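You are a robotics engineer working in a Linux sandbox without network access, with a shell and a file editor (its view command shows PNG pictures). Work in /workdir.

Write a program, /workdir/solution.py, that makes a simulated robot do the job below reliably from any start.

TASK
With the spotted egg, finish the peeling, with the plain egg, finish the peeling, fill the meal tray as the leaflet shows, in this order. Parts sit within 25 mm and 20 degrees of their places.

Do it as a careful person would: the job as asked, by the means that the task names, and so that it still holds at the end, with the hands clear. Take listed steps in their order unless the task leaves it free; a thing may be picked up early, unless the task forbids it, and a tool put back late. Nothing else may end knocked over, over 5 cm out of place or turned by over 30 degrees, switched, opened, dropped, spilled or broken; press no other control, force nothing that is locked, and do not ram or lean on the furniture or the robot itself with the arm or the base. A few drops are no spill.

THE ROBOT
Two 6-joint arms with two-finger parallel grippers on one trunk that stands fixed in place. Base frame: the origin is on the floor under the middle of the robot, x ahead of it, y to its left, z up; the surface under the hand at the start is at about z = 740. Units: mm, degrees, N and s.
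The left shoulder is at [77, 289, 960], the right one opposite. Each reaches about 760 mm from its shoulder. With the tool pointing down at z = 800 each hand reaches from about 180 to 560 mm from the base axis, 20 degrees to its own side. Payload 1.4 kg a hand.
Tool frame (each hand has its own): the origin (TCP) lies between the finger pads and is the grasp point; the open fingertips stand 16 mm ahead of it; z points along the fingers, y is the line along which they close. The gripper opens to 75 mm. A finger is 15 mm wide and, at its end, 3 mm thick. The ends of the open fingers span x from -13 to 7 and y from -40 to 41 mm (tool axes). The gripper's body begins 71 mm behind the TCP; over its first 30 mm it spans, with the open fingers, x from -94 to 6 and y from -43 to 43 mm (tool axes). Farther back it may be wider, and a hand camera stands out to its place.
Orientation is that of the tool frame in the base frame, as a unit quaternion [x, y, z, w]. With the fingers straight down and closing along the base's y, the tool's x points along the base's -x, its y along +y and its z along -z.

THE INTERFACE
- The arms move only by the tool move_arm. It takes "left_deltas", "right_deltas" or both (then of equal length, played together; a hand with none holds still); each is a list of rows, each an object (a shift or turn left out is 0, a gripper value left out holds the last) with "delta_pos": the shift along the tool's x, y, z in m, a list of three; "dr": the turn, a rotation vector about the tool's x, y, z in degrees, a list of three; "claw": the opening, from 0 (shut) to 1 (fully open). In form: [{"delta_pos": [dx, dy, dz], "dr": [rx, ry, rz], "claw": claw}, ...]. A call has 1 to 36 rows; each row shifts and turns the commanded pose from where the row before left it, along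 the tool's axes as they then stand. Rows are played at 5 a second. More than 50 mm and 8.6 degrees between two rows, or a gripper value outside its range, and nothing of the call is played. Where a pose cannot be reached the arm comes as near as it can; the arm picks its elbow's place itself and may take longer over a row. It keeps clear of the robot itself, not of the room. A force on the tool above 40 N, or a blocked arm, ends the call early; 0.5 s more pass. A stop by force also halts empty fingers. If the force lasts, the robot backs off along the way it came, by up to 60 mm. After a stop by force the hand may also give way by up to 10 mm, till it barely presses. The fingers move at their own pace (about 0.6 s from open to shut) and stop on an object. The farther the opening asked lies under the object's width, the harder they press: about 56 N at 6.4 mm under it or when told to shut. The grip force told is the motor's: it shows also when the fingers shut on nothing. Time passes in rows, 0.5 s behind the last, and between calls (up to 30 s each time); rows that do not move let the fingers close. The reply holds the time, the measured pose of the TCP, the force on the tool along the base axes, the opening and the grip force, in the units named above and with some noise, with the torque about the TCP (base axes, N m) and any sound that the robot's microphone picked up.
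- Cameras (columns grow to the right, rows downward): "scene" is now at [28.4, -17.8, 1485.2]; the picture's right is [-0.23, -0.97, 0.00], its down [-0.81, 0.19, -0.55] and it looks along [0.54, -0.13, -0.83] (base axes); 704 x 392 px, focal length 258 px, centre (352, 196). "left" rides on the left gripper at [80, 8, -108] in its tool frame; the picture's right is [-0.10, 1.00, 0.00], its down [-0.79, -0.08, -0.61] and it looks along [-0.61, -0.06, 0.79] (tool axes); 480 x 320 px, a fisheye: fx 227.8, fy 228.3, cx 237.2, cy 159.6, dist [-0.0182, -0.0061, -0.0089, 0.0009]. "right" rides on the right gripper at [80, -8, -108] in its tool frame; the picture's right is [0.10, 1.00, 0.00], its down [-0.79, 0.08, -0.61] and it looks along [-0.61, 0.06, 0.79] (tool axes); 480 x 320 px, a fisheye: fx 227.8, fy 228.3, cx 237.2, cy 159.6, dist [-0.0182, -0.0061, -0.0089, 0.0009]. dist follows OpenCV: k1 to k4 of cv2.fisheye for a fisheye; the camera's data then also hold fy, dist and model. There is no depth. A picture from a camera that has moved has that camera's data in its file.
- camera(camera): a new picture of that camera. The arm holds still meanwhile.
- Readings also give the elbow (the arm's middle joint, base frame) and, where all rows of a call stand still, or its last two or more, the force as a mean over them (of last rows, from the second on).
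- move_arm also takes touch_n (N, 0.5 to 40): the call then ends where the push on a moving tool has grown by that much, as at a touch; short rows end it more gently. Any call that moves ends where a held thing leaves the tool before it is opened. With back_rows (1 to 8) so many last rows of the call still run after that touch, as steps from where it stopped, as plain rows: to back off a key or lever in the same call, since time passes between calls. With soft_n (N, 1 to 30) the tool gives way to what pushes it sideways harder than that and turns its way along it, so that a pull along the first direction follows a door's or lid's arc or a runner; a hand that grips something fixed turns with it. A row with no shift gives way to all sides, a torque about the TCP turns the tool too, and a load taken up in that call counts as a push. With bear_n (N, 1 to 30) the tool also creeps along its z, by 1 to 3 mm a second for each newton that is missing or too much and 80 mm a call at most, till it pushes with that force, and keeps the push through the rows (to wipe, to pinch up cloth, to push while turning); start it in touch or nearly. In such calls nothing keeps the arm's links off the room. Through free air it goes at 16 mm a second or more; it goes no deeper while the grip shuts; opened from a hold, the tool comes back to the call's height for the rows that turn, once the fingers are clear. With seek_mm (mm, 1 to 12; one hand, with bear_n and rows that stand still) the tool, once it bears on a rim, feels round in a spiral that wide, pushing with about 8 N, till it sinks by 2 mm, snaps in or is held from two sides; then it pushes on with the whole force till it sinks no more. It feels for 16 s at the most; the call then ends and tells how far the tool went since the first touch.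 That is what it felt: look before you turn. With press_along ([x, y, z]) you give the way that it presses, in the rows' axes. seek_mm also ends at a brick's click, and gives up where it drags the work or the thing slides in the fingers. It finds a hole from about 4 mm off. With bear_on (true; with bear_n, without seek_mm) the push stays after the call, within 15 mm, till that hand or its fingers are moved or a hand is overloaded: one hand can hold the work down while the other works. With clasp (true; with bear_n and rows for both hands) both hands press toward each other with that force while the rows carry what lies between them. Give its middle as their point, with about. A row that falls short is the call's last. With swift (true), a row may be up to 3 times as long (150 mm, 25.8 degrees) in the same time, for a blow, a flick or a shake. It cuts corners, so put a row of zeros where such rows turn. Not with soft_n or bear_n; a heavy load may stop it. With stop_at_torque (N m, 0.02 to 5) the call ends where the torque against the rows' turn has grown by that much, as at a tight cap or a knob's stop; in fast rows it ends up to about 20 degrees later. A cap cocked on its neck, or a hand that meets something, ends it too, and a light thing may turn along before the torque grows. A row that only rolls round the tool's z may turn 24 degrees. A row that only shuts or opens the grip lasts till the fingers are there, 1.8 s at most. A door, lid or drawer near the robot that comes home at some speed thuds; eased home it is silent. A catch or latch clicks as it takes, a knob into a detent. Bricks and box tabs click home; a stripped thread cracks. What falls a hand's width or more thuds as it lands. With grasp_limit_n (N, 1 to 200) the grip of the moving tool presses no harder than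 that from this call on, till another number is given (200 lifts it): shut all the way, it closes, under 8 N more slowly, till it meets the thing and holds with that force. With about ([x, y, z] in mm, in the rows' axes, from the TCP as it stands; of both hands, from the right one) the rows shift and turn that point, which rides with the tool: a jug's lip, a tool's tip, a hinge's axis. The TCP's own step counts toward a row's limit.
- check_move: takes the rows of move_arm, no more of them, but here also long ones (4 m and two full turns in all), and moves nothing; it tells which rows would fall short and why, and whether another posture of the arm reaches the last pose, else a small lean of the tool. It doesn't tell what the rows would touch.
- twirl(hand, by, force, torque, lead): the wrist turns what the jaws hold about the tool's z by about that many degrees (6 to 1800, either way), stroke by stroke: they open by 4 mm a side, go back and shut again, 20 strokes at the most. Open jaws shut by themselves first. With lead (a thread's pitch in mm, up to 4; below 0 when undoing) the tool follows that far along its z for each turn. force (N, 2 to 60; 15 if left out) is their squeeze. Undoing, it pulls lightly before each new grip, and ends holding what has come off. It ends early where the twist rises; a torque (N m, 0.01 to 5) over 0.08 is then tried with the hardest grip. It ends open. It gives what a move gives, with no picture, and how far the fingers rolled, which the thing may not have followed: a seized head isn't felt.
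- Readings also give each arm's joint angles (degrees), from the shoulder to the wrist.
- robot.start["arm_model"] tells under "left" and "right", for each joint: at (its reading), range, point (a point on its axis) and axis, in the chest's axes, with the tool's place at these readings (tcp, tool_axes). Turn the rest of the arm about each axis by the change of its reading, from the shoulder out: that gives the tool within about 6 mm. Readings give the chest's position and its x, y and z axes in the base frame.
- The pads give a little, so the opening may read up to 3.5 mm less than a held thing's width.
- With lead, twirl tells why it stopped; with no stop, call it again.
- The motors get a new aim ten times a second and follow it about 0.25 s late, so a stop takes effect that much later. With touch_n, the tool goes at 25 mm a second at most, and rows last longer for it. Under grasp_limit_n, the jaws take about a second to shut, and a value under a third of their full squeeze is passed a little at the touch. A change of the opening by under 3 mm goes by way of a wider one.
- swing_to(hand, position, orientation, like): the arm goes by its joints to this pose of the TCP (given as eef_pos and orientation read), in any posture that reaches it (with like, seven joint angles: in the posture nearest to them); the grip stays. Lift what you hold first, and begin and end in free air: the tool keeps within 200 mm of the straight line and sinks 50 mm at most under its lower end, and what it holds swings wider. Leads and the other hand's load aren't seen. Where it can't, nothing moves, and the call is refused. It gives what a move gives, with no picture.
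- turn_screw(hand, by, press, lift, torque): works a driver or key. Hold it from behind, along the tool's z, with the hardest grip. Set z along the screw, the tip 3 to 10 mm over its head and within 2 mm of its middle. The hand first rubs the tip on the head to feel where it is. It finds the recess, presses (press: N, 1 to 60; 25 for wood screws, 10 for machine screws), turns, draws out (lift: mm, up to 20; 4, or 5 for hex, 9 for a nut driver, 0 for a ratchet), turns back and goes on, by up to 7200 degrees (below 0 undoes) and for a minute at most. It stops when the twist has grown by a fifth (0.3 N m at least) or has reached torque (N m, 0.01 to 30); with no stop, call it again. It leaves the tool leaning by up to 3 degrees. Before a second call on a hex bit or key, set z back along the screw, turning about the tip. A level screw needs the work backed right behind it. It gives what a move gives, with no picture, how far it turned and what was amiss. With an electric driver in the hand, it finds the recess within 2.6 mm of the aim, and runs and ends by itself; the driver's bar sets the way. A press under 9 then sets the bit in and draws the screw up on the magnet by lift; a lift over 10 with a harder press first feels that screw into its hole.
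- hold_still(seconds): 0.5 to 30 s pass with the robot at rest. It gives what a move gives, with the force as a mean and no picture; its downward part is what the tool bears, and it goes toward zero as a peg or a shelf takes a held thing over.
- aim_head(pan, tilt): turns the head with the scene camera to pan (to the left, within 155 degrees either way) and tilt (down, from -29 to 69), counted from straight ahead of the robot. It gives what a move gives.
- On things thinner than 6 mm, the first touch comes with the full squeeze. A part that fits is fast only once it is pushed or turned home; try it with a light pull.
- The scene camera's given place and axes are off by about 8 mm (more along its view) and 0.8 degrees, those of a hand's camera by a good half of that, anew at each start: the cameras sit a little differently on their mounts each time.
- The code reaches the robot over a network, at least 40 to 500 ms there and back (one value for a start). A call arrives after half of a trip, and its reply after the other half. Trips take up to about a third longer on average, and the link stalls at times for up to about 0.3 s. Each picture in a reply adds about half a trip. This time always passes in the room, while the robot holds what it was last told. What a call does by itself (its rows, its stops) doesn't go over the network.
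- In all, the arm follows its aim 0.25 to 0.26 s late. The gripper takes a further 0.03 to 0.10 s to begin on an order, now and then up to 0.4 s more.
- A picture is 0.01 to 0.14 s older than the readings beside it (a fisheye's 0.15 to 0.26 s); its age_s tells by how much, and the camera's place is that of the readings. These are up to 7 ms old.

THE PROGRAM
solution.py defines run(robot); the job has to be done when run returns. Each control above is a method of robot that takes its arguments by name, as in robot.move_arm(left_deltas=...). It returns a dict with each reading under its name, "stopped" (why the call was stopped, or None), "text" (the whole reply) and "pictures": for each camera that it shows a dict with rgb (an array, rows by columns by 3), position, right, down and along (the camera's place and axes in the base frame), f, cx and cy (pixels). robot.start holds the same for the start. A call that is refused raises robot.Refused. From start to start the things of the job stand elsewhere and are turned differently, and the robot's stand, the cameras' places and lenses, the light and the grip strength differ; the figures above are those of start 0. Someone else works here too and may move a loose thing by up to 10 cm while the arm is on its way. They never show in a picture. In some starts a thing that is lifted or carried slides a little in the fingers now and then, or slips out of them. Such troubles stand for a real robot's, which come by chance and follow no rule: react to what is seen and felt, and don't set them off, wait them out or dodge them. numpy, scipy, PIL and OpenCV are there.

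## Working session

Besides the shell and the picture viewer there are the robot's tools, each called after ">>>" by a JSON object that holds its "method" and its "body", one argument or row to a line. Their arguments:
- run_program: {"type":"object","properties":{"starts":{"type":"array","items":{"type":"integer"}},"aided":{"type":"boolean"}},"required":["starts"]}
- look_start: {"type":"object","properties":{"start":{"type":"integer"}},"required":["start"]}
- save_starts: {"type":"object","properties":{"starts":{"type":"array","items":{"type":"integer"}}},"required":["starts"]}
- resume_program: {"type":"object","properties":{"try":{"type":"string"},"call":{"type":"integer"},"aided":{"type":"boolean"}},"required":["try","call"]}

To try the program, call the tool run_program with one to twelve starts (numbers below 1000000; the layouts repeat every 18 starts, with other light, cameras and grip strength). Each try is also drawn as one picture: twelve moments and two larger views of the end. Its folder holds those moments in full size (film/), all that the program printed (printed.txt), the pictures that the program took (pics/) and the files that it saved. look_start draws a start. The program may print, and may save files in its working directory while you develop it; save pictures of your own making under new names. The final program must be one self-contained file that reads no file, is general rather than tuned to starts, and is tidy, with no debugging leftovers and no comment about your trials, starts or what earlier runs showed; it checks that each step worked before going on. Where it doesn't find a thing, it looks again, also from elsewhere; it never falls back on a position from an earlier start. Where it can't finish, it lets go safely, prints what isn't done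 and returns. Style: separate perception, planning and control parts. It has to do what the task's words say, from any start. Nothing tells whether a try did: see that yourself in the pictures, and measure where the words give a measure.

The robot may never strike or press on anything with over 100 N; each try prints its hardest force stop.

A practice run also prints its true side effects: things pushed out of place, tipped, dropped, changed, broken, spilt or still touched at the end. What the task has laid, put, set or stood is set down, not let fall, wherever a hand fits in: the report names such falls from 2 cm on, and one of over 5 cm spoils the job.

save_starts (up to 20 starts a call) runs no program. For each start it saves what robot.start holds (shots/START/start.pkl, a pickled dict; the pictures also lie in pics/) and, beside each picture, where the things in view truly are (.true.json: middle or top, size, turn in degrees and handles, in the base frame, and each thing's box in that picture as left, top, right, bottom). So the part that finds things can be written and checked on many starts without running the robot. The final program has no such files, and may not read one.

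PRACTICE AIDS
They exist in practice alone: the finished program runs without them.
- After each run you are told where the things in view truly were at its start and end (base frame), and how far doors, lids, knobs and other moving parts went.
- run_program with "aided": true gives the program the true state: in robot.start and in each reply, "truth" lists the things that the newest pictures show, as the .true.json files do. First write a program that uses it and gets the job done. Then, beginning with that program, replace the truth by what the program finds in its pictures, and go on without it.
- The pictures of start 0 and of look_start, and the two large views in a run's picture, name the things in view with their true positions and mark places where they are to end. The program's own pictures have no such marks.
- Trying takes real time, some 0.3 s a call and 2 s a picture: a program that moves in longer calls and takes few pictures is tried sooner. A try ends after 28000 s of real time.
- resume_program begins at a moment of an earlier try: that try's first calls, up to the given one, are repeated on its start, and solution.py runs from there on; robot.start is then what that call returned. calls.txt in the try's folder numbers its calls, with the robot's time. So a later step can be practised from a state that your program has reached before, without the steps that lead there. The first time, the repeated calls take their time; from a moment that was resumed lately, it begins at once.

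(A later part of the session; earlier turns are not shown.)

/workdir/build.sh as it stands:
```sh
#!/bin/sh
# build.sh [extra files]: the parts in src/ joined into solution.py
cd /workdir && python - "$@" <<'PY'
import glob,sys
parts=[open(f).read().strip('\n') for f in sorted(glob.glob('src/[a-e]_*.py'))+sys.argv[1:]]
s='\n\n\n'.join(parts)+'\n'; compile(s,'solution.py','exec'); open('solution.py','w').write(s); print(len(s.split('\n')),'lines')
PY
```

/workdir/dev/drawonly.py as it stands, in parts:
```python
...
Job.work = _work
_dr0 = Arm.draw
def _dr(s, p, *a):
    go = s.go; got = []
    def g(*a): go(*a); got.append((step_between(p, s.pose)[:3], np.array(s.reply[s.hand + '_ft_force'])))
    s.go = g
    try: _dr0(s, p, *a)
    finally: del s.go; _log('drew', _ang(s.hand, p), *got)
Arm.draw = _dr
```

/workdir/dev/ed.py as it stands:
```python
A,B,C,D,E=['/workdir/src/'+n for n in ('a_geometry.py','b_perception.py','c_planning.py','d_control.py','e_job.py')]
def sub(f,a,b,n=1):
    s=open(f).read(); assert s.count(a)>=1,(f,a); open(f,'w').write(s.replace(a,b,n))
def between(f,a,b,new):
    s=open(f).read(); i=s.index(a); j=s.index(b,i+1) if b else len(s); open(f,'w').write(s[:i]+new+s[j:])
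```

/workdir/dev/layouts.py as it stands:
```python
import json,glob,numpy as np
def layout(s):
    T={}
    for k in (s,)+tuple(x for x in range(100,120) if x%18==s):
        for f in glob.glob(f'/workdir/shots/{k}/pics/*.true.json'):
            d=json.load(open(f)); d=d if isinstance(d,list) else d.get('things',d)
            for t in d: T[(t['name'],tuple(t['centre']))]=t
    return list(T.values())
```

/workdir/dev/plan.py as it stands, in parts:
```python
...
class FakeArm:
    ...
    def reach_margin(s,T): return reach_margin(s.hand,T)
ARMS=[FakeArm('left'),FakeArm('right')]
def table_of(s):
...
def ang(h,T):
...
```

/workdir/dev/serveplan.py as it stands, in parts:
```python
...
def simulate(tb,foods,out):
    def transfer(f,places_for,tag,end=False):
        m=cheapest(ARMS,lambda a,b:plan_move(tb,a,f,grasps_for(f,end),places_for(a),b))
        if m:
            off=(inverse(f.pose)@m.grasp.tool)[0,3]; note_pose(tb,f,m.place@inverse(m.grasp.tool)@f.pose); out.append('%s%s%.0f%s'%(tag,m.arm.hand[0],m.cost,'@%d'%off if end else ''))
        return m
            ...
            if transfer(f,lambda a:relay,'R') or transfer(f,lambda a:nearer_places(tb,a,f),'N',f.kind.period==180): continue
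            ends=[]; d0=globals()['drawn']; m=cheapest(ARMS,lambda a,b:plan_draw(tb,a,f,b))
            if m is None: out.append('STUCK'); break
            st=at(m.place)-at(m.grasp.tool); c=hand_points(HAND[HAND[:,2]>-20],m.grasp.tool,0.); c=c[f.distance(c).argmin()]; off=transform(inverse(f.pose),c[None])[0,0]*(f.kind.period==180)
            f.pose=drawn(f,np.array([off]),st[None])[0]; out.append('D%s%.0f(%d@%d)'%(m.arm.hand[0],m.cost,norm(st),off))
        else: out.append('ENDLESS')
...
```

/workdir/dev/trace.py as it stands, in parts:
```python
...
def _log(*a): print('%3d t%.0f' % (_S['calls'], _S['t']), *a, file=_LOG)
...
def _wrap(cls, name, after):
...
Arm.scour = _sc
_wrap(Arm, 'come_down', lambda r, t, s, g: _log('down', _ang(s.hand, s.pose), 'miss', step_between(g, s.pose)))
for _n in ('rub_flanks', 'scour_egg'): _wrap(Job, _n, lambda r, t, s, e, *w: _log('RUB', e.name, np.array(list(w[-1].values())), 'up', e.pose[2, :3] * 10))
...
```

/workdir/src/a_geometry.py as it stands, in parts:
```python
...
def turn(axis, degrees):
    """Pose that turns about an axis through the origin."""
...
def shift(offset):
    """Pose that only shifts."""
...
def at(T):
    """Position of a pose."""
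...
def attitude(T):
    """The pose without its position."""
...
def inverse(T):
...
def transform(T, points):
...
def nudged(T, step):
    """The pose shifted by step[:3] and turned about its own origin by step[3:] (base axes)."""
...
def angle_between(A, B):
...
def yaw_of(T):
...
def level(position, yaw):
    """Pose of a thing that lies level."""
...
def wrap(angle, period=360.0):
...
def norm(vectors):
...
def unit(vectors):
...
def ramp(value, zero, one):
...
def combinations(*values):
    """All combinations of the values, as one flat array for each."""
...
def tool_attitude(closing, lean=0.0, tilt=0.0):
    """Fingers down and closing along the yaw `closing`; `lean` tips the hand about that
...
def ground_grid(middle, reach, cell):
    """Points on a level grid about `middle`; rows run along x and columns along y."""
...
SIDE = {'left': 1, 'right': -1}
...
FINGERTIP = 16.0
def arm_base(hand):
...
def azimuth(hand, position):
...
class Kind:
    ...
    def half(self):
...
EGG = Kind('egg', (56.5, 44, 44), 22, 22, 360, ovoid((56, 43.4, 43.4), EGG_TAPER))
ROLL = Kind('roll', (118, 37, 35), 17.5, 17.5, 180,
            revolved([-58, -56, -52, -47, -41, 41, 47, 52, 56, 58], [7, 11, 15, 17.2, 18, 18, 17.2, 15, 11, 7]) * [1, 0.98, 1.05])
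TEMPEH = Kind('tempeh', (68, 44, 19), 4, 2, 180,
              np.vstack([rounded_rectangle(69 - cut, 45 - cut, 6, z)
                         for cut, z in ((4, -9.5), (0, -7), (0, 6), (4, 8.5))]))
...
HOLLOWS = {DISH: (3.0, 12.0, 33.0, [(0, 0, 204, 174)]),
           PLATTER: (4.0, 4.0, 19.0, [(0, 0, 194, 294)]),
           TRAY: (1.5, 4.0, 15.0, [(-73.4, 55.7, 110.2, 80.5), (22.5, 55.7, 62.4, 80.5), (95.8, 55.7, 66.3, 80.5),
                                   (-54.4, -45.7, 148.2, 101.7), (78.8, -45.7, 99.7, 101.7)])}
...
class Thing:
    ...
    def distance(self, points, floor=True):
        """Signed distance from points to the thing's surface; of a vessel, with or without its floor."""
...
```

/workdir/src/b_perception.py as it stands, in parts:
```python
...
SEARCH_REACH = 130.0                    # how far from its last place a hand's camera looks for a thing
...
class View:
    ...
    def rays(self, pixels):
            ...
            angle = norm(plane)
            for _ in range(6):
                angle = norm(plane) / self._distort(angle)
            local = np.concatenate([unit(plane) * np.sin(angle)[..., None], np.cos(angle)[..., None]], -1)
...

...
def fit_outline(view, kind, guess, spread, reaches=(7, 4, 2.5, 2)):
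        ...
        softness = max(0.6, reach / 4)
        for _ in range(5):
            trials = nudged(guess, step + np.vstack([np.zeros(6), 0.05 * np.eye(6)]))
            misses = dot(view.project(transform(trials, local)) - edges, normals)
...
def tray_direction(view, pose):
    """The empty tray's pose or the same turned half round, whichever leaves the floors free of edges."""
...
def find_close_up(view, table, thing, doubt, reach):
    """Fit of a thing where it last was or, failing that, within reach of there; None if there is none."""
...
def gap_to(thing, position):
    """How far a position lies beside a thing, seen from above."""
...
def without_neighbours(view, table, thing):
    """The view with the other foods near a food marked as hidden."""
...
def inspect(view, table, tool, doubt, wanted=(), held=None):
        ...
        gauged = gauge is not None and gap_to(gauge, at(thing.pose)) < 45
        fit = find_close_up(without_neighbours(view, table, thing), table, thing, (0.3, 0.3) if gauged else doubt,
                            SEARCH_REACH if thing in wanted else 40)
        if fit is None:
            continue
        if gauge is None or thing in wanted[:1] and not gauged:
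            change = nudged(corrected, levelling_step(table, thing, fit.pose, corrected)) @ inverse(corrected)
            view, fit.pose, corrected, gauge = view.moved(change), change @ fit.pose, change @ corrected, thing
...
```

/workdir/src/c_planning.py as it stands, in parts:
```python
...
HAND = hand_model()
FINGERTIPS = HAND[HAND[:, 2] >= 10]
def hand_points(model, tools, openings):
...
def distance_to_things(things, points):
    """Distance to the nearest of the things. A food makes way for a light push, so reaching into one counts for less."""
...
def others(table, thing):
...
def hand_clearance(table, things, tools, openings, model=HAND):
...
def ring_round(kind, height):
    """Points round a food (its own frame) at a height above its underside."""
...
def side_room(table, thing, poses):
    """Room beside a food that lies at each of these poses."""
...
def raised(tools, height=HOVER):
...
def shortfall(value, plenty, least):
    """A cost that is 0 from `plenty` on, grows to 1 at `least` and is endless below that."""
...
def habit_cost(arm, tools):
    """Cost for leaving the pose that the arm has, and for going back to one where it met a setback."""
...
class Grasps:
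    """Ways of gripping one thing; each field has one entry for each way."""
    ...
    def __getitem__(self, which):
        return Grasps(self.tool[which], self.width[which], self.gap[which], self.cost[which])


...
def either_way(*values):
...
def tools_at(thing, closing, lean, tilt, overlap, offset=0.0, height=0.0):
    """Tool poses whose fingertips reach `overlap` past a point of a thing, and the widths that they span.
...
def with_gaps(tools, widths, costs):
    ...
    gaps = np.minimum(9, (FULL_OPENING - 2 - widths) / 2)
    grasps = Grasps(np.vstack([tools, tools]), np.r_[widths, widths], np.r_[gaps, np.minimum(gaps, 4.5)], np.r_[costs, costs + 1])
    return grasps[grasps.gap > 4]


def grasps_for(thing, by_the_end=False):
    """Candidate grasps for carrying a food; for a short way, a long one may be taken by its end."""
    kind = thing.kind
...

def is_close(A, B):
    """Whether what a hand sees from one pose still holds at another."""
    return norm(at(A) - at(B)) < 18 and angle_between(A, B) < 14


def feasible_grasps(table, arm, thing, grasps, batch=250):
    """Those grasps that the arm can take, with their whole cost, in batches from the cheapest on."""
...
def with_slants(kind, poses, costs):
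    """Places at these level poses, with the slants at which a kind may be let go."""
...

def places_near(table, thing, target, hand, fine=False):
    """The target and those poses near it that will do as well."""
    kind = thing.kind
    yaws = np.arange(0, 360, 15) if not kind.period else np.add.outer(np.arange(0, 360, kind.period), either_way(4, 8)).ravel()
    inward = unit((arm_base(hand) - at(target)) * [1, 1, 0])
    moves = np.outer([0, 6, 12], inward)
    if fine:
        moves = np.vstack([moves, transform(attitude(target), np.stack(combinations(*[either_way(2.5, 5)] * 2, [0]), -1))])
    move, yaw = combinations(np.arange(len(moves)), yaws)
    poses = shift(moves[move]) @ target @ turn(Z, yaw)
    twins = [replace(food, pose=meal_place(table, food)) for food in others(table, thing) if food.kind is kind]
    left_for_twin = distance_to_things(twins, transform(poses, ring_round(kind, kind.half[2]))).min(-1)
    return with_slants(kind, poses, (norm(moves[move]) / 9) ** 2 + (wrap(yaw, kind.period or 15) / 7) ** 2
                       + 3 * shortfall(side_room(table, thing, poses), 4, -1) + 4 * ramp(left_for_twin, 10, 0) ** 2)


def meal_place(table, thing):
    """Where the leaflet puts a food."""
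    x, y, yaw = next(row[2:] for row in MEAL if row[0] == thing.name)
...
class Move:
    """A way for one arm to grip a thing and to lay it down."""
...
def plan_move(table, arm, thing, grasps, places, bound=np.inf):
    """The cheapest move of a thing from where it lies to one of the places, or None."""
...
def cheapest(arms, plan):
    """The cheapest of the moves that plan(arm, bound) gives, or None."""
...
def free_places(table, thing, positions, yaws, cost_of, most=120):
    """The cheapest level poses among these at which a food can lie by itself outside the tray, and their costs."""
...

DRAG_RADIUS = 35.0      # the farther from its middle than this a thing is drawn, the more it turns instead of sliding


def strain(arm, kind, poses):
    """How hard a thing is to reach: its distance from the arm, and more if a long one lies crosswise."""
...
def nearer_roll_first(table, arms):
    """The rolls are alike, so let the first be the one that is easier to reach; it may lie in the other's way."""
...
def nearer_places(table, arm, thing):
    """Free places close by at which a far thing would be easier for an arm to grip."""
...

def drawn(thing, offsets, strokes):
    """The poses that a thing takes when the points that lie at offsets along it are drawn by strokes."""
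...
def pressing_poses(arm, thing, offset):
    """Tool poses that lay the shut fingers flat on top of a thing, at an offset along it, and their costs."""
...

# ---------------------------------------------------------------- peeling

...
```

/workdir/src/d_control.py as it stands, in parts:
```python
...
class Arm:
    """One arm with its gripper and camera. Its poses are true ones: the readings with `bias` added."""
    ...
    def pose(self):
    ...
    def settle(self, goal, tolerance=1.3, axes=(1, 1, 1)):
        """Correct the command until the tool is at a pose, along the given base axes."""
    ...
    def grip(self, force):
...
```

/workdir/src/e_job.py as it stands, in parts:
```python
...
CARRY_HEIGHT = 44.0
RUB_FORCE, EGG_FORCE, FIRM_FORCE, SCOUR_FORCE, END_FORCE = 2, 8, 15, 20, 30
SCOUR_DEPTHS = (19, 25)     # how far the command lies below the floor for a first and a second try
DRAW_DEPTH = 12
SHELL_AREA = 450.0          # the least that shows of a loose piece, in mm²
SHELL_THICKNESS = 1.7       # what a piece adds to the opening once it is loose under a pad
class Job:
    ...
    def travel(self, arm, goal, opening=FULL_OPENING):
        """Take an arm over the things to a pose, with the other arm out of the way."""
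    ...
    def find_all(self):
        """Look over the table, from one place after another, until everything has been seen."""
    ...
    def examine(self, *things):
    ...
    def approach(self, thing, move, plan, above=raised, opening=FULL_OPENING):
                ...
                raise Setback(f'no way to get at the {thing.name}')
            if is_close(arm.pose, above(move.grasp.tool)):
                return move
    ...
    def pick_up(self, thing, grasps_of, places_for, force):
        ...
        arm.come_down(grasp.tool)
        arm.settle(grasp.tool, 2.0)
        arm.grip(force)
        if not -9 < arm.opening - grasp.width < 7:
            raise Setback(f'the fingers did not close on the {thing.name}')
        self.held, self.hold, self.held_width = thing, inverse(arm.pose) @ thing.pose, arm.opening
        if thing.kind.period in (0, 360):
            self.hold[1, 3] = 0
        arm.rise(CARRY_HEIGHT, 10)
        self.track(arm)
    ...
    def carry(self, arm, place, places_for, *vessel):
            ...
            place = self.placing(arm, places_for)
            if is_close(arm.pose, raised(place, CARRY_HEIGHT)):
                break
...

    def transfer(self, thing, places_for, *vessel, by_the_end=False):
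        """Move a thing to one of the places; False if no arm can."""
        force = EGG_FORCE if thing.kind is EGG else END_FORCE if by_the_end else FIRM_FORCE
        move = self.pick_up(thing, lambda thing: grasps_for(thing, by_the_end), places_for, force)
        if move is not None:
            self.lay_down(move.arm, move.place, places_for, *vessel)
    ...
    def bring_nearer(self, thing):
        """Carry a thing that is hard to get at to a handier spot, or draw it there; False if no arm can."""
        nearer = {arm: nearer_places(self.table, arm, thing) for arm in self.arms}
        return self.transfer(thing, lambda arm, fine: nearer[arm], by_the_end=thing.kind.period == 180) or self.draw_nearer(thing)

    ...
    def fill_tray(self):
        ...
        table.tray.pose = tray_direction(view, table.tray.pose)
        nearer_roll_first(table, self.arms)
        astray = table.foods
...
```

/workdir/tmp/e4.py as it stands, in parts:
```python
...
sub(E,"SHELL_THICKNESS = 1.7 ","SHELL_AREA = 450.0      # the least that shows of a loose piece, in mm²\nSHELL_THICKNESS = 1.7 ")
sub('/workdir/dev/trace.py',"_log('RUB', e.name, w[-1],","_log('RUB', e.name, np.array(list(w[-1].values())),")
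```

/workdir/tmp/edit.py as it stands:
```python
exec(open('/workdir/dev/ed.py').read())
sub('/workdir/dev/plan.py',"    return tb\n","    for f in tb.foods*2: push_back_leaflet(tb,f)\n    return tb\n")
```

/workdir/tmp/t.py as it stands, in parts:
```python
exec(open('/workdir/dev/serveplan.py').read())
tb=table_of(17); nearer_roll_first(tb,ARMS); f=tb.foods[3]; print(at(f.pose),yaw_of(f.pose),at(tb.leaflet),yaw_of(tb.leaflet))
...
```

```bash
cd /workdir; cp -r src tmp/src_024; cat > tmp/e1.py <<'E'
exec(open('/workdir/dev/ed.py').read())
sub(A,"TRAY: (1.5, 4.0, 15.0,","TRAY: (3.5, 4.0, 15.0,")
between(C,"def places_near(","def meal_place(",'''def places_near(table, thing, target, hand, fine=False):
    """The target and those poses near it that will do as well; unless `fine`, only a few of them."""
    kind = thing.kind
    yaws = np.arange(0, 360, 15) if not kind.period else np.add.outer(np.arange(0, 360, kind.period), either_way(4, 8)).ravel()
    inward = np.outer([6, 12], unit((arm_base(hand) - at(target)) * [1, 1, 0]))
    moves = np.vstack([inward, transform(attitude(target), np.stack(combinations(*[either_way(2.5, 5, 8)] * 2, [0]), -1))])
    move, yaw = combinations(np.arange(len(moves)), yaws)
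    poses = shift(moves[move]) @ target @ turn(Z, yaw)
    twins = [replace(food, pose=meal_place(table, food)) for food in others(table, thing) if food.kind is kind]
    left_for_twin = distance_to_things(twins, transform(poses, ring_round(kind, kind.half[2]))).min(-1)
    costs = ((norm(moves[move]) / 9) ** 2 + (wrap(yaw, kind.period or 15) / 7) ** 2
             + 3 * shortfall(side_room(table, thing, poses), 4, -1) + 4 * ramp(left_for_twin, 10, 0) ** 2)
    aside = costs.reshape(len(moves), -1)[len(inward):]
    aside[aside.argsort(0).argsort(0) >= (25 if fine else 1)] = np.inf
    return with_slants(kind, poses, costs)


''')
sub(B,'''        fit = find_close_up(without_neighbours(view, table, thing), table, thing, (0.3, 0.3) if gauged else doubt,
                            SEARCH_REACH if thing in wanted else 40)
        if fit is None:
            continue
''','''        fit = find_close_up(without_neighbours(view, table, thing), table, thing, (0.3, 0.3) if gauged else doubt,
                            SEARCH_REACH if thing in wanted else 40)
        distant = thing not in wanted and thing.kind not in HOLLOWS and gap_to(thing, at(tool)) > 80
        if fit is None or distant and norm(at(fit.pose) - at(thing.pose)) < 18:
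            continue
''')
sub(C,'''def is_close(A, B):
    """Whether what a hand sees from one pose still holds at another."""
    return norm(at(A) - at(B)) < 18 and angle_between(A, B) < 14
''','''def scoops_for(roll):
    """Grasps of a far roll with the hand on its side, and the lower finger just above the floor."""
    closing, lean, tilt, offset = combinations(np.add.outer([90, 270], either_way(10)).ravel(), np.arange(-37, 44, 5),
                                               np.outer([-1, 1], [37, 42, 47, 52, 56]).ravel(), either_way(12, 24, 34))
    tools, widths = tools_at(roll, closing, lean, tilt, np.ones(len(lean)), offset, np.zeros(len(lean)))
    gaps = np.full(len(lean), 5.0)
    lowest = hand_points(FINGERTIPS, tools, widths + 2 * gaps)[..., 2].min(-1)
    tools = shift(np.outer(at(roll.pose)[2] - ROLL.half[2] + 1.5 - lowest, Z)) @ tools
    return Grasps(tools, widths, gaps, (offset / 18) ** 2 + (wrap(closing, 90) / 8) ** 2)


def is_close(A, B, looks):
    """Whether what a hand sees from one pose still holds at another; after some looks, less will do."""
    return norm(at(A) - at(B)) < 18 + 6 * looks and angle_between(A, B) < 14 + 3 * looks
''')
sub(E,'''        for _ in range(6):
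            self.travel(arm, above(move.grasp.tool), opening)''','''        for looks in range(6):
            self.travel(arm, above(move.grasp.tool), opening)''')
sub(E,"is_close(arm.pose, above(move.grasp.tool))","is_close(arm.pose, above(move.grasp.tool), looks)")
sub(E,'''        for _ in range(5):
            self.travel(arm, raised(place, CARRY_HEIGHT))''','''        for looks in range(5):
            self.travel(arm, raised(place, CARRY_HEIGHT))''')
sub(E,"is_close(arm.pose, raised(place, CARRY_HEIGHT))","is_close(arm.pose, raised(place, CARRY_HEIGHT), looks)")
E
python tmp/e1.py; ./build.sh; cat dev/off.py | head -20; cat > tmp/sc.py <<'E'
exec(open('/workdir/dev/plan.py').read())
for s,back in ((8,0),(8,10),(8,20),(8,30),(8,40),(17,0),(17,10),(17,20),(7,0),(0,0),(6,0),(11,0),(15,0),(13,0),(13,20)):
    tb=table_of(s); nearer_roll_first(tb,ARMS); a,f=tb.foods[2:4]; a.pose=meal_place(tb,a); f.pose=shift(-back*X)@f.pose
    t=time.process_time(); g=scoops_for(f)
    m=cheapest(ARMS,lambda a,b:plan_move(tb,a,f,g,nearer_places(tb,a,f),b))
    n=[sum(len(x.cost) for _,x in feasible_grasps(tb,a,f,g)) for a in ARMS]
    print(s,back,at(f.pose).round(),n,m and ('%.1f'%m.cost,ang(m.arm.hand,m.grasp.tool),at(inverse(f.pose)@m.grasp.tool).round(1),ang(m.arm.hand,m.place),at(m.place).round()),'cpu%.1f'%(time.process_time()-t))
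E
python tmp/sc.py
```

```text
2282 lines
# offline helpers
import pickle,json,glob,sys,time
for _f in sorted(glob.glob('/workdir/src/[a-e]_*.py')): exec(compile(open(_f).read(),_f,'exec'))
np.set_printoptions(precision=1,suppress=True,linewidth=170)
KIND={'spotted egg':EGG,'plain egg':EGG,'steel meal tray':TRAY,'rice cake roll':ROLL,'fried tempeh':TEMPEH,'chilli sauce tub':TUB,'tangerine':TANGERINE,'green peeling dish':DISH,'serving platter':PLATTER}
def readpose(r,h):
    T=shift(r[h+'_eef_pos']); T[:3,:3]=Rotation.from_quat(r[h+'_orientation']).as_matrix(); return T
def truepose(t): return level(np.array(t['centre'],float),t['yaw'])
def draw(im,view,kind,pose,col=(0,255,255),k=1):
    for q in view.project(silhouette(view,transform(pose,kind.outline),3 if kind.size[0]<150 else 8)[0]):
        cv2.circle(im,tuple(np.round((q+.5)*k-.5).astype(int)),0 if k<2 else 1,col,-1)
def sheet(ims,cols,out='/workdir/tmp/a.png'):
    H=max(i.shape[0] for i in ims);W=max(i.shape[1] for i in ims)
    ims=[cv2.copyMakeBorder(np.ascontiguousarray(i),0,H-i.shape[0],0,W-i.shape[1],0) for i in ims]
    while len(ims)%cols: ims.append(ims[0]*0)
    cv2.imwrite(out,np.vstack([np.hstack(ims[i:i+cols]) for i in range(0,len(ims),cols)]))
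8 0 [ 797. -292.  758.] [0, 0] None cpu1.8
8 10 [ 787. -292.  758.] [0, 39] ('18.6', '(r702 c-68 l23 t47)', array([40., 10., 15.]), '(r562 c-71 l23 t38)', array([ 619., -241.,  778.])) cpu2.4
8 20 [ 777. -292.  758.] [0, 191] ('15.8', '(r696 c-67 l33 t42)', array([32.3,  8.3, 14.1]), '(r581 c-85 l33 t34)', array([ 639., -243.,  777.])) cpu2.8
8 30 [ 767. -292.  758.] [0, 250] ('14.0', '(r691 c-66 l28 t42)', array([19.2,  8.8, 14.3]), '(r568 c-69 l27 t34)', array([ 627., -259.,  777.])) cpu2.6
8 40 [ 757. -292.  758.] [0, 275] ('13.7', '(r687 c114 l-12 t-37)', array([ 2.9,  8.9, 13.4]), '(r566 c66 l-11 t-28)', array([ 626., -269.,  776.])) cpu2.9
17 0 [708. -41. 758.] [0, 58] ('16.2', '(r687 c60 l33 t-36)', array([-8.3,  7.5, 13.3]), '(r664 c46 l33 t-28)', array([682., -64., 772.])) cpu2.8
17 10 [698. -41. 758.] [0, 20] ('23.1', '(r674 c-109 l3 t36)', array([-12.6,   9. ,  13.6]), '(r641 c-106 l1 t29)', array([ 671., -106.,  772.])) cpu3.1
17 20 [688. -41. 758.] [0, 0] None cpu3.1
7 0 [676. -34. 758.] [152, 1422] ('11.0', '(r662 c91 l23 t-36)', array([ 6. , -8.3, 13.6]), '(r622 c30 l23 t-29)', array([631., -53., 772.])) cpu6.0
0 0 [ 680. -426.  762.] [0, 1883] ('10.7', '(r623 c-81 l13 t36)', array([-3.6, -8.8, 13.5]), '(r590 c-35 l13 t28)', array([ 637., -428.,  776.])) cpu5.6
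6 0 [ 697. -243.  762.] [0, 1609] ('11.0', '(r631 c-99 l13 t36)', array([ 3.6,  8.8, 13.5]), '(r578 c-39 l13 t29)', array([ 636., -247.,  776.])) cpu4.7
11 0 [ 682. -276.  762.] [0, 1964] ('10.8', '(r613 c-91 l7 t36)', array([-2.3, -8.9, 13.3]), '(r562 c-30 l8 t29)', array([ 623., -281.,  776.])) cpu6.1
15 0 [ 688. -301.  762.] [0, 1904] ('10.8', '(r619 c98 l7 t-36)', array([ 2.3, -8.9, 13.3]), '(r568 c35 l8 t-28)', array([ 628., -279.,  776.])) cpu5.3
13 0 [ 800. -307.  758.] [0, 42] ('16.9', '(r709 c-42 l43 t42)', array([34.4,  7.2, 13.5]), '(r633 c1 l43 t34)', array([ 675., -449.,  772.])) cpu2.3
13 20 [ 780. -307.  758.] [0, 108] ('14.6', '(r699 c-42 l43 t37)', array([22.4,  6.5, 12.6]), '(r625 c1 l43 t29)', array([ 667., -451.,  771.])) cpu2.3
```

```bash
cd /workdir; cat > tmp/e2.py <<'E'
exec(open('/workdir/dev/ed.py').read())
sub(C,'''        return Grasps(self.tool[which], self.width[which], self.gap[which], self.cost[which])
''','''        return Grasps(*(field[which] for field in vars(self).values()))

    def __add__(self, other):
        return Grasps(*map(np.concatenate, zip(vars(self).values(), vars(other).values())))
''')
sub(C,'''    grasps = Grasps(np.vstack([tools, tools]), np.r_[widths, widths], np.r_[gaps, np.minimum(gaps, 4.5)], np.r_[costs, costs + 1])
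''','''    grasps = Grasps(tools, widths, gaps, costs) + Grasps(tools, widths, np.minimum(gaps, 4.5), costs + 1)
''')
sub(C,'''def grasps_for(thing, by_the_end=False):
    """Candidate grasps for carrying a food; for a short way, a long one may be taken by its end."""''','''def grasps_for(thing, by_the_end=False):
    """Candidate grasps for carrying a food; a long one is taken near its middle, unless `by_the_end`."""''')
sub(C,'''def is_close(A, B, looks):''','''def far_grasps_for(thing):
    """Candidate grasps that reach farther, and will do for a short way."""
    grasps = grasps_for(thing, by_the_end=True)
    return grasps + scoops_for(thing) if thing.kind is ROLL else grasps


def is_scoop(tool):
    return abs(tool[2, 1]) > 0.55


def gripped(thing, tool):
    """The pose of a thing in the tool's frame, once the closing fingers have squared and centred it."""
    skew = wrap(yaw_of(tool @ turn(Z, 90)) - 90 - yaw_of(thing.pose), 180) * (thing.kind.period == 180)
    hold = inverse(nudged(tool, np.r_[0, 0, 0, -skew * Z])) @ thing.pose
    return shift(-at(hold) * Y) @ hold


def is_close(A, B, looks):''')
between(C,"DRAG_RADIUS = 35.0","def strain(","")
between(C,"def drawn(","# ---------------------------------------------------------------- peeling",'''def pressing_poses(arm, thing):
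    """Tool poses that lay the shut fingers flat on top of a thing, and their costs."""
    offset, heading, pitch, roll, past = combinations(
        either_way(*{ROLL: (20, 36), TEMPEH: (18,)}.get(thing.kind, ())), either_way(10, 20),
        np.arange(36, 70, 4), [-90, -75, 75, 90], [18, 12, 6])
    points = transform(thing.pose, np.outer(offset, X)) + (thing.kind.half[2] + 25) * Z
    yaw = azimuth(arm.hand, points) + heading
    tools = (level(points, yaw) @ shift(np.outer(past, X)) @ tool_attitude(90, pitch) @ turn(Z, roll) @ shift(-FINGERTIP * Z))
    for _ in range(5):
        gaps = thing.distance(hand_points(HAND[HAND[:, 2] > -20], tools, np.zeros(len(tools)))).min(-1)
        tools = shift(-np.outer(gaps, Z)) @ tools
    costs = (3 * shortfall(arm.reach_margin(tools), 8, 1.5) + (heading / 20) ** 2 + (offset / 30) ** 2
             + ((18 - past) / 8) ** 2 + abs(abs(roll) - 90) / 40 + abs(pitch - 52) / 30 + 2 * habit_cost(arm, tools))
    best = np.argsort(costs)[:min(400, np.isfinite(costs).sum())]
    return tools[best], costs[best]


def plan_draw(table, arm, thing, bound=np.inf):
    """The move that presses the fingers on a far thing and draws it nearer, short of the others; or None."""
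    def crowding(tools):
        return 4 * shortfall(hand_clearance(table, others(table, thing), shift(-3 * Z) @ tools, np.zeros(len(tools))), 10, 1)

    tools, costs = pressing_poses(arm, thing)
    if not len(tools):
        return None
    costs, move = costs + crowding(tools), None
    aside, length = combinations(either_way(20, 40, 60, 80), [15, 26, 38, 50])
    strokes = shift(-length[:, None] * turn(Z, azimuth(arm.hand, at(thing.pose)) + aside)[:, :3, 0])
    gains = strain(arm, thing.kind, thing.pose) - strain(arm, thing.kind, strokes @ thing.pose)
    least_room = min(2, side_room(table, thing, thing.pose[None])[0] - 0.2)
    worth = 8 * shortfall(gains, 50, 2) + 4 * shortfall(side_room(table, thing, strokes @ thing.pose), 25, least_room)
    for k in np.argsort(worth):
        if worth[k] + costs.min() >= bound:
            break
        total = worth[k] + costs + crowding(strokes[k] @ tools)
        if total.min() < bound:
            tool, bound = tools[total.argmin()], total.min()
            move = Move(arm, Grasps(tool, 0.0, 0.0, bound), strokes[k] @ tool, bound)
    return move


''')
sub(E,'''        arm.settle(grasp.tool, 2.0)
        arm.grip(force)
''','''        arm.settle(grasp.tool, 2.0)
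        if is_scoop(grasp.tool):
            arm.go(shift(-SCOOP_DEPTH * Z) @ grasp.tool, 8)
        arm.grip(force)
''')
sub(E,'''        self.held, self.hold, self.held_width = thing, inverse(arm.pose) @ thing.pose, arm.opening
        if thing.kind.period in (0, 360):
            self.hold[1, 3] = 0
''','''        self.held, self.hold, self.held_width = thing, gripped(thing, arm.pose), arm.opening
''')
sub(E,"DRAW_DEPTH = 12\n","DRAW_DEPTH, SCOOP_DEPTH = 20, 8\n")
sub(E,'''    def transfer(self, thing, places_for, *vessel, by_the_end=False):
        """Move a thing to one of the places; False if no arm can."""
        force = EGG_FORCE if thing.kind is EGG else END_FORCE if by_the_end else FIRM_FORCE
        move = self.pick_up(thing, lambda thing: grasps_for(thing, by_the_end), places_for, force)
''','''    def transfer(self, thing, places_for, *vessel, far=False):
        """Move a thing to one of the places; False if no arm can."""
        force = EGG_FORCE if thing.kind is EGG else FAR_FORCE if far else FIRM_FORCE
        move = self.pick_up(thing, far_grasps_for if far else grasps_for, places_for, force)
''')
sub(E,"END_FORCE = 2","FAR_FORCE = 2")
sub(E,"by_the_end=thing.kind.period == 180)","far=thing.kind.period == 180)")
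sub('/workdir/dev/serveplan.py',"grasps_for(f,end)","(far_grasps_for if end else grasps_for)(f)")
sub('/workdir/dev/serveplan.py',"'@%d'%off if end","'@%d%s'%(off,'S'*is_scoop(m.grasp.tool)) if end")
sub('/workdir/dev/serveplan.py',"ends=[]; d0=globals()['drawn']; ","")
sub('/workdir/dev/serveplan.py',"f.pose=drawn(f,np.array([off]),st[None])[0]","f.pose=shift(st*.5)@f.pose")
sub('/workdir/dev/trace.py',"_wrap(Arm, 'come_down'",'''_dr0 = Arm.draw
def _dr(s, p, *a):
    go = s.go; got = []
    def g(*a): go(*a); got.append(str(at(s.pose) - at(p)))
    s.go = g
    try: _dr0(s, p, *a)
    finally: del s.go; _log('drew', at(a[0]) - at(p), *got[-3:-1])
Arm.draw = _dr
_wrap(Arm, 'come_down\'''')
E
python tmp/e2.py; sed -i "s/'S'\*is_scoop(m.grasp.tool)/'S'*int(is_scoop(m.grasp.tool))/" dev/serveplan.py; ./build.sh; (python dev/serveplan.py 0 1 2 6 7 8 9 > tmp/p1 2>&1 & python dev/serveplan.py 10 11 13 14 15 16 17 > tmp/p2 2>&1; wait); cat tmp/p1 tmp/p2
```

```text
2291 lines
0 |spot l4 |plai l4 |firs r6 |seco Nr11@-3S r9 |temp r4 |tub r3 |tang r4 cpu21
1 |spot l4 |plai l4 |firs r6 |seco r13 |temp Dr4(49@5) r4 |tub r3 |tang r4 cpu11
2 |spot l12 |plai l10 |firs r9 |seco r16 |temp r5 |tub Dr13(15@0) Dr14(14@0) r9 |tang r3 cpu22
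6 |spot l4 |plai l4 |firs r5 |seco Nr11@3S r8 |temp Rr7 l9 |tub r6 |tang l6 cpu24
7 |spot l6 |plai l5 |firs r5 |seco Nr11@6S r10 |temp r4 |tub r5 |tang r3 cpu18
8 |spot l4 |plai l4 |firs r5 |seco Dr8(37@-31) Nr18@-11S r8 |temp Rr8 r6 |tub r7 |tang l10 cpu33
9 |spot l4 |plai l4 |firs r12 |seco r9 |temp r4 |tub r8 |tang r3 cpu5
10 |spot l4 |plai l5 |firs r5 |seco r7 |temp Dr3(50@8) Dr3(50@8) Dr4(50@8) Dr5(49@-2) r7 |tub r3 |tang r3 cpu22
11 |spot l4 |plai l4 |firs r5 |seco Nr11@-2S r8 |temp r6 |tub l4 |tang r9 cpu28
13 |spot l5 |plai l6 |firs r6 |seco Nr17@34S r15 |temp r4 |tub Dl3(49@0) Dr4(50@0) Dr5(50@0) Dr5(50@0) Dl6(50@0) Dr6(50@0) Dl6(49@0) Dr6(49@0) Dl6(50@0) Dr6(50@0) Dl6(50@0) Dr6(50@0) ENDLESS |tang r4 cpu80
14 |spot l5 |plai l5 |firs r5 |seco Nr21@35S r7 |temp r4 |tub r3 |tang r3 cpu12
15 |spot l5 |plai l6 |firs r6 |seco Nr11@2S r7 |temp r5 |tub r6 |tang r4 cpu18
16 |spot l7 |plai l10 |firs r6 |seco r12 |temp Dr4(50@-17) r7 |tub r5 |tang r3 cpu10
17 |spot l8 |plai l9 |firs r6 |seco Nr16@-8S Dr9(49@15) Dr10(49@15) Dr11(50@15) Dr12(38@14) Dr11(50@14) Dr12(37@14) Nr13@-39 r6 |temp r4 |tub r5 |tang r4 cpu64
```

```bash
cd /workdir; awk '/SERVED tempeh/{p=1} p' runs/024_start13/trace.txt | cut -c1-200 | head -50
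```

```text
235 t461 SERVED tempeh [  -0.3    0.9 -179. ]
235 t461 plan cpu0.1 None
235 t461 plan cpu1.8 2.7 r[706, 27, 767](r723 c123 l29 t0) -> r[568, -21, 768](r579 c28 l29 t0) gap9
235 t461 relay cpu2.8 120
235 t461 plan cpu0.1 None
235 t461 plan cpu0.1 None
235 t461 plan cpu0.2 6.2 l[707, 27, 781](r701 c90 l0 t-52) -> l[679, 53, 781](r666 c88 l0 t-52) gap0
239 t480 look#42 l[707, 29, 840](r701 c89 l0 t-52) bias [ 0.1 -1.2 -0.7] tub(1,-6,0;0) cpu0.1
245 t491 look#43 l[681, 46, 823](r671 c89 l0 t-53) bias [ 0.3 -1.2 -0.7] tub(1,-5,0;0) cpu1.2
245 t491 DRAWN tub True [683.3  43.6 754.5] -7.977373104594891e-06
245 t491 plan cpu0.1 None
245 t491 plan cpu1.7 2.7 r[687, 40, 767](r713 c106 l29 t0) -> r[568, -21, 768](r579 c28 l29 t0) gap9
245 t491 relay cpu2.8 120
245 t491 plan cpu0.1 None
245 t491 plan cpu0.1 None
245 t491 plan cpu0.3 6.4 l[690, 42, 783](r680 c99 l0 t-43) -> l[672, 76, 783](r652 c97 l0 t-43) gap0
248 t500 look#44 l[689, 44, 841](r679 c99 l0 t-44) bias [ 0.1 -1.2 -0.7] tub(1,-6,0;0) plai(1,-6,-2;2)~-28 spot(-1,-2,-2;13)~-20 cpu2.6
254 t513 look#45 l[673, 70, 822](r654 c99 l-1 t-45) bias [-0.1 -1.2 -0.7] tub(1,-4,0;0) plai(2,-5,-2;0)~-23 spot(0,-3,-2;8)~-23 cpu1.5
254 t513 DRAWN tub True [683.2  43.6 754.5] -9.753971920912966e-05
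254 t513 plan cpu0.1 None
254 t513 plan cpu1.6 2.7 r[686, 40, 767](r712 c106 l29 t0) -> r[568, -21, 768](r579 c28 l29 t0) gap9
254 t513 relay cpu2.5 120
254 t513 plan cpu0.1 None
254 t513 plan cpu0.1 None
254 t513 plan cpu0.2 6.2 l[690, 42, 783](r680 c99 l0 t-43) -> l[672, 76, 783](r652 c97 l0 t-43) gap0
257 t522 look#46 l[690, 44, 841](r679 c99 l0 t-44) bias [-0.5 -1.2 -0.7] tub(1,-5,0;0) plai(2,-6,-2;3)~-27 spot(-1,-3,-2;9)~-22 cpu1.4
266 t537 look#47 l[674, 70, 836](r655 c98 l0 t-45) bias [-0.4 -1.2 -0.7] tub(1,-4,0;0) plai(2,-4,-2;1)~-21 spot(1,-2,-2;7)~-21 cpu1.6
266 t537 DRAWN tub True [669.7  66.7 754.5] 5.176396389380014e-06
266 t537 plan cpu0.2 9.2 l[663, 70, 769](r645 c-9 l41 t0) -> l[569, -10, 771](r596 c-46 l41 t0) gap9
269 t548 look#48 l[662, 68, 832](r645 c-8 l40 t0) bias [ 1.1 -0.5 -0.1] tray(2,-1,0;0) tub(1,-1,0;0) cpu0.3
273 t552 look#49 l[664, 75, 799](r645 c-9 l41 t0) bias [ 1.1 -0.6 -0.2] tray(2,-1,0;0) tub(2,-2,0;0) cpu0.3
274 t555 down l[664, 75, 768](r645 c-9 l41 t0) miss [ 0.2  1.6 -1.  -0.2 -0.1 -0.1]
276 t559 grip 15 l[664, 75, 763](r644 c-9 l40 t0) opening 46.5 force 10.0
280 t566 look#50 l[569, 0, 810](r590 c-43 l40 t0) bias [-0.5 -0.5  0. ] tray(1,-3,0;-0) temp(-2,-7,-2;-0) held tub(1,-4,-2;0) same cpu0.5
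283 t571 down l[571, -5, 765](r595 c-44 l41 t0) miss [ 1.7 -0.9  2.9 -0.2 -0.7 -0.3]
286 t577 let go 58.0
288 t578 look#51 l[570, -6, 822](r595 c-44 l41 t0) bias [-0.2 -0.3  0.1] tray(2,-1,0;-0) tub(2,-4,-2;0) temp(-1,-5,-2;-1) cpu0.5
288 t578 SERVED tub [ 1.8 -3.4 44.7]
288 t578 plan cpu3.8 4.1 r[439, -236, 777](r384 c19 l5 t-10) -> r[572, -88, 774](r553 c97 l5 t-10) gap9
292 t594 look#52 r[434, -229, 834](r380 c18 l4 t-8) bias [ 1.2 -0.6  0.6] plat(-4,-4,0;-3) tray(11,-3,0;-3) tang(-2,2,0;0) cpu0.4
297 t601 look#53 r[438, -237, 803](r383 c19 l4 t-10) bias [ 1.3 -0.6  0.6] plat(-4,-6,0;-4) tang(-2,-0,0;0) cpu0.3
300 t606 down r[444, -243, 782](r387 c20 l5 t-10) miss [ 1.9 -0.1  5.1  0.3 -0.7 -0.1]
303 t611 grip 15 r[442, -243, 775](r385 c20 l4 t-9) opening 48.9 force 9.7
307 t620 look#54 r[569, -98, 813](r547 c95 l4 t-9) bias [-4.5 -0.8  0.9] tray(5,1,0;-3) held tang(-2,3,-6;0) [-1.8 -0.1  3.6  0.2  0.2  1.1] cpu0.3
310 t625 down r[570, -89, 776](r551 c95 l4 t-10) miss [-1.   2.   1.7  0.1 -0.2  0.1]
313 t630 let go 62.4
315 t631 look#55 r[560, -92, 833](r542 c96 l4 t-9) bias [-4.4 -1.3  0.6] tray(5,0,0;-3) tang(-1,1,-2;0) tub(3,-0,-2;0) cpu0.5
315 t631 SERVED tangerine [ 0.8  0.  93.2]
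315 t631 plan cpu0.0 None
319 t646 look#56 l[518, 130, 876](r488 c0 l25 t0) bias [-0.1 -1.  -0.1] tray(-1,-1,0;-0) dish(-1,-3,0;-0) spot(2,-2,-2;-0)~-23 firs(1,-2,-3;-1) seco(0,-3,-3;-0) plai(2,-3,-2;5)~-25 tub(1,-3,-2;0) cpu1
```

```bash
cd /workdir; cat > tmp/e3.py <<'E'
exec(open('/workdir/dev/ed.py').read())
between(C,"def strain(","def pressing_poses(",'''def strain(kind, poses):
    """How hard a thing is to reach: its distance from the handier arm, and more if a long one lies crosswise."""
    def for_hand(hand):
        across = np.sin(np.radians(yaw_of(poses) - azimuth(hand, at(poses)))) ** 2
        return norm((at(poses) - arm_base(hand))[..., :2]) + 120 * across * (kind.period == 180)

    return np.minimum(*map(for_hand, SIDE))


def nearer_roll_first(table):
    """The rolls are alike, so let the first be the one that is easier to reach; it may lie in the other's way."""
    rolls = [food for food in table.things if food.kind is ROLL]
    for roll, pose in zip(rolls, sorted((roll.pose for roll in rolls), key=lambda pose: strain(ROLL, pose))):
        roll.pose = pose


def nearer_places(table, thing):
    """Free places not far off at which a far thing would be easier to grip."""
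    def cost_of(poses):
        gain = strain(thing.kind, thing.pose) - strain(thing.kind, poses)
        return 10 * shortfall(gain, 170, 15) + norm(at(poses) - at(thing.pose)) / 120

    yaws = yaw_of(thing.pose) + np.arange(-80, 81, 20)
    return with_slants(thing.kind, *free_places(table, thing, ground_grid(at(thing.pose), 330, 26), yaws, cost_of, 700))


''')
sub(C,"strain(arm, thing.kind, thing.pose) - strain(arm, thing.kind, strokes @ thing.pose)","strain(thing.kind, thing.pose) - strain(thing.kind, strokes @ thing.pose)")
sub(E,"nearer_roll_first(table, self.arms)","nearer_roll_first(table)")
sub(E,"nearer = {arm: nearer_places(self.table, arm, thing) for arm in self.arms}","nearer = nearer_places(self.table, thing)")
sub(E,"nearer[arm]","nearer")
P='/workdir/dev/serveplan.py'
sub(P,"nearer_roll_first(tb,ARMS)","nearer_roll_first(tb)")
sub(P,"nearer_places(tb,a,f)","nearer_places(tb,f)")
sub(P,"out.append('%s%s%.0f%s'%(","out.append('%s%s%.0f%s'%(")
sub(P,"        return m\n","        if m and tag: out[-1]+=str(np.r_[at(f.pose)[:2],yaw_of(f.pose)].round().astype(int).tolist())\n        return m\n")
E
python tmp/e3.py; ./build.sh; (python dev/serveplan.py 0 2 6 7 8 > tmp/p1 2>&1 & python dev/serveplan.py 11 13 14 15 17 > tmp/p2 2>&1; wait); cat tmp/p1 tmp/p2
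```

```text
2293 lines
0 |spot l4 |plai l4 |firs r6 |seco Nr11@3S[602, -452, -173] r7 |temp r4 |tub r3 |tang r4 cpu23
2 |spot l12 |plai l10 |firs r9 |seco r16 |temp r5 |tub Dr13(15@0) Dr14(14@0) r9 |tang r3 cpu23
6 |spot l4 |plai l4 |firs r5 |seco Nr11@3S[619, -399, 146] r8 |temp Rr7[365, -95, -46] l9 |tub r6 |tang l6 cpu26
7 |spot l6 |plai l5 |firs r5 |seco Nr12@-2S[598, 44, -46] l7 |temp r4 |tub r5 |tang r3 cpu16
8 |spot l4 |plai l4 |firs r5 |seco Dr8(37@-31) Nr17@-11S[627, -278, 55] r7 |temp Rr8[295, -200, -57] r6 |tub r7 |tang l10 cpu32
11 |spot l4 |plai l4 |firs r5 |seco Nr10@2S[604, -276, -149] r7 |temp r6 |tub l4 |tang r9 cpu27
13 |spot l5 |plai l6 |firs r6 |seco Nr16@22S[644, -437, 178] r9 |temp r4 |tub Dl3(49@0) Dl5(50@0) l7 |tang r4 cpu30
14 |spot l5 |plai l5 |firs r5 |seco Nr19@35S[625, -375, 140] r7 |temp r4 |tub r3 |tang r3 cpu13
15 |spot l5 |plai l6 |firs r6 |seco Nr11@-2S[610, -275, -22] r6 |temp r5 |tub r6 |tang r4 cpu19
17 |spot l8 |plai l9 |firs r6 |seco Nr13@-8S[630, -327, 42] r7 |temp r4 |tub r5 |tang r4 cpu19
```

```bash
cd /workdir; cat > dev/rollonly.py <<'E'
def _work(self):
    table = self.table
    self.find_all()
    view = self.examine(table.tray)
    table.tray.pose = tray_direction(view, table.tray.pose)
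    nearer_roll_first(table)
    for food in table.foods[2:6]:
        if food.kind is ROLL or strain(food.kind, food.pose) > 620: self.serve(food)
Job.work = _work
E
rm dev/drawonly.py; ./build.sh dev/trace.py dev/rollonly.py
```

```text
2391 lines
```

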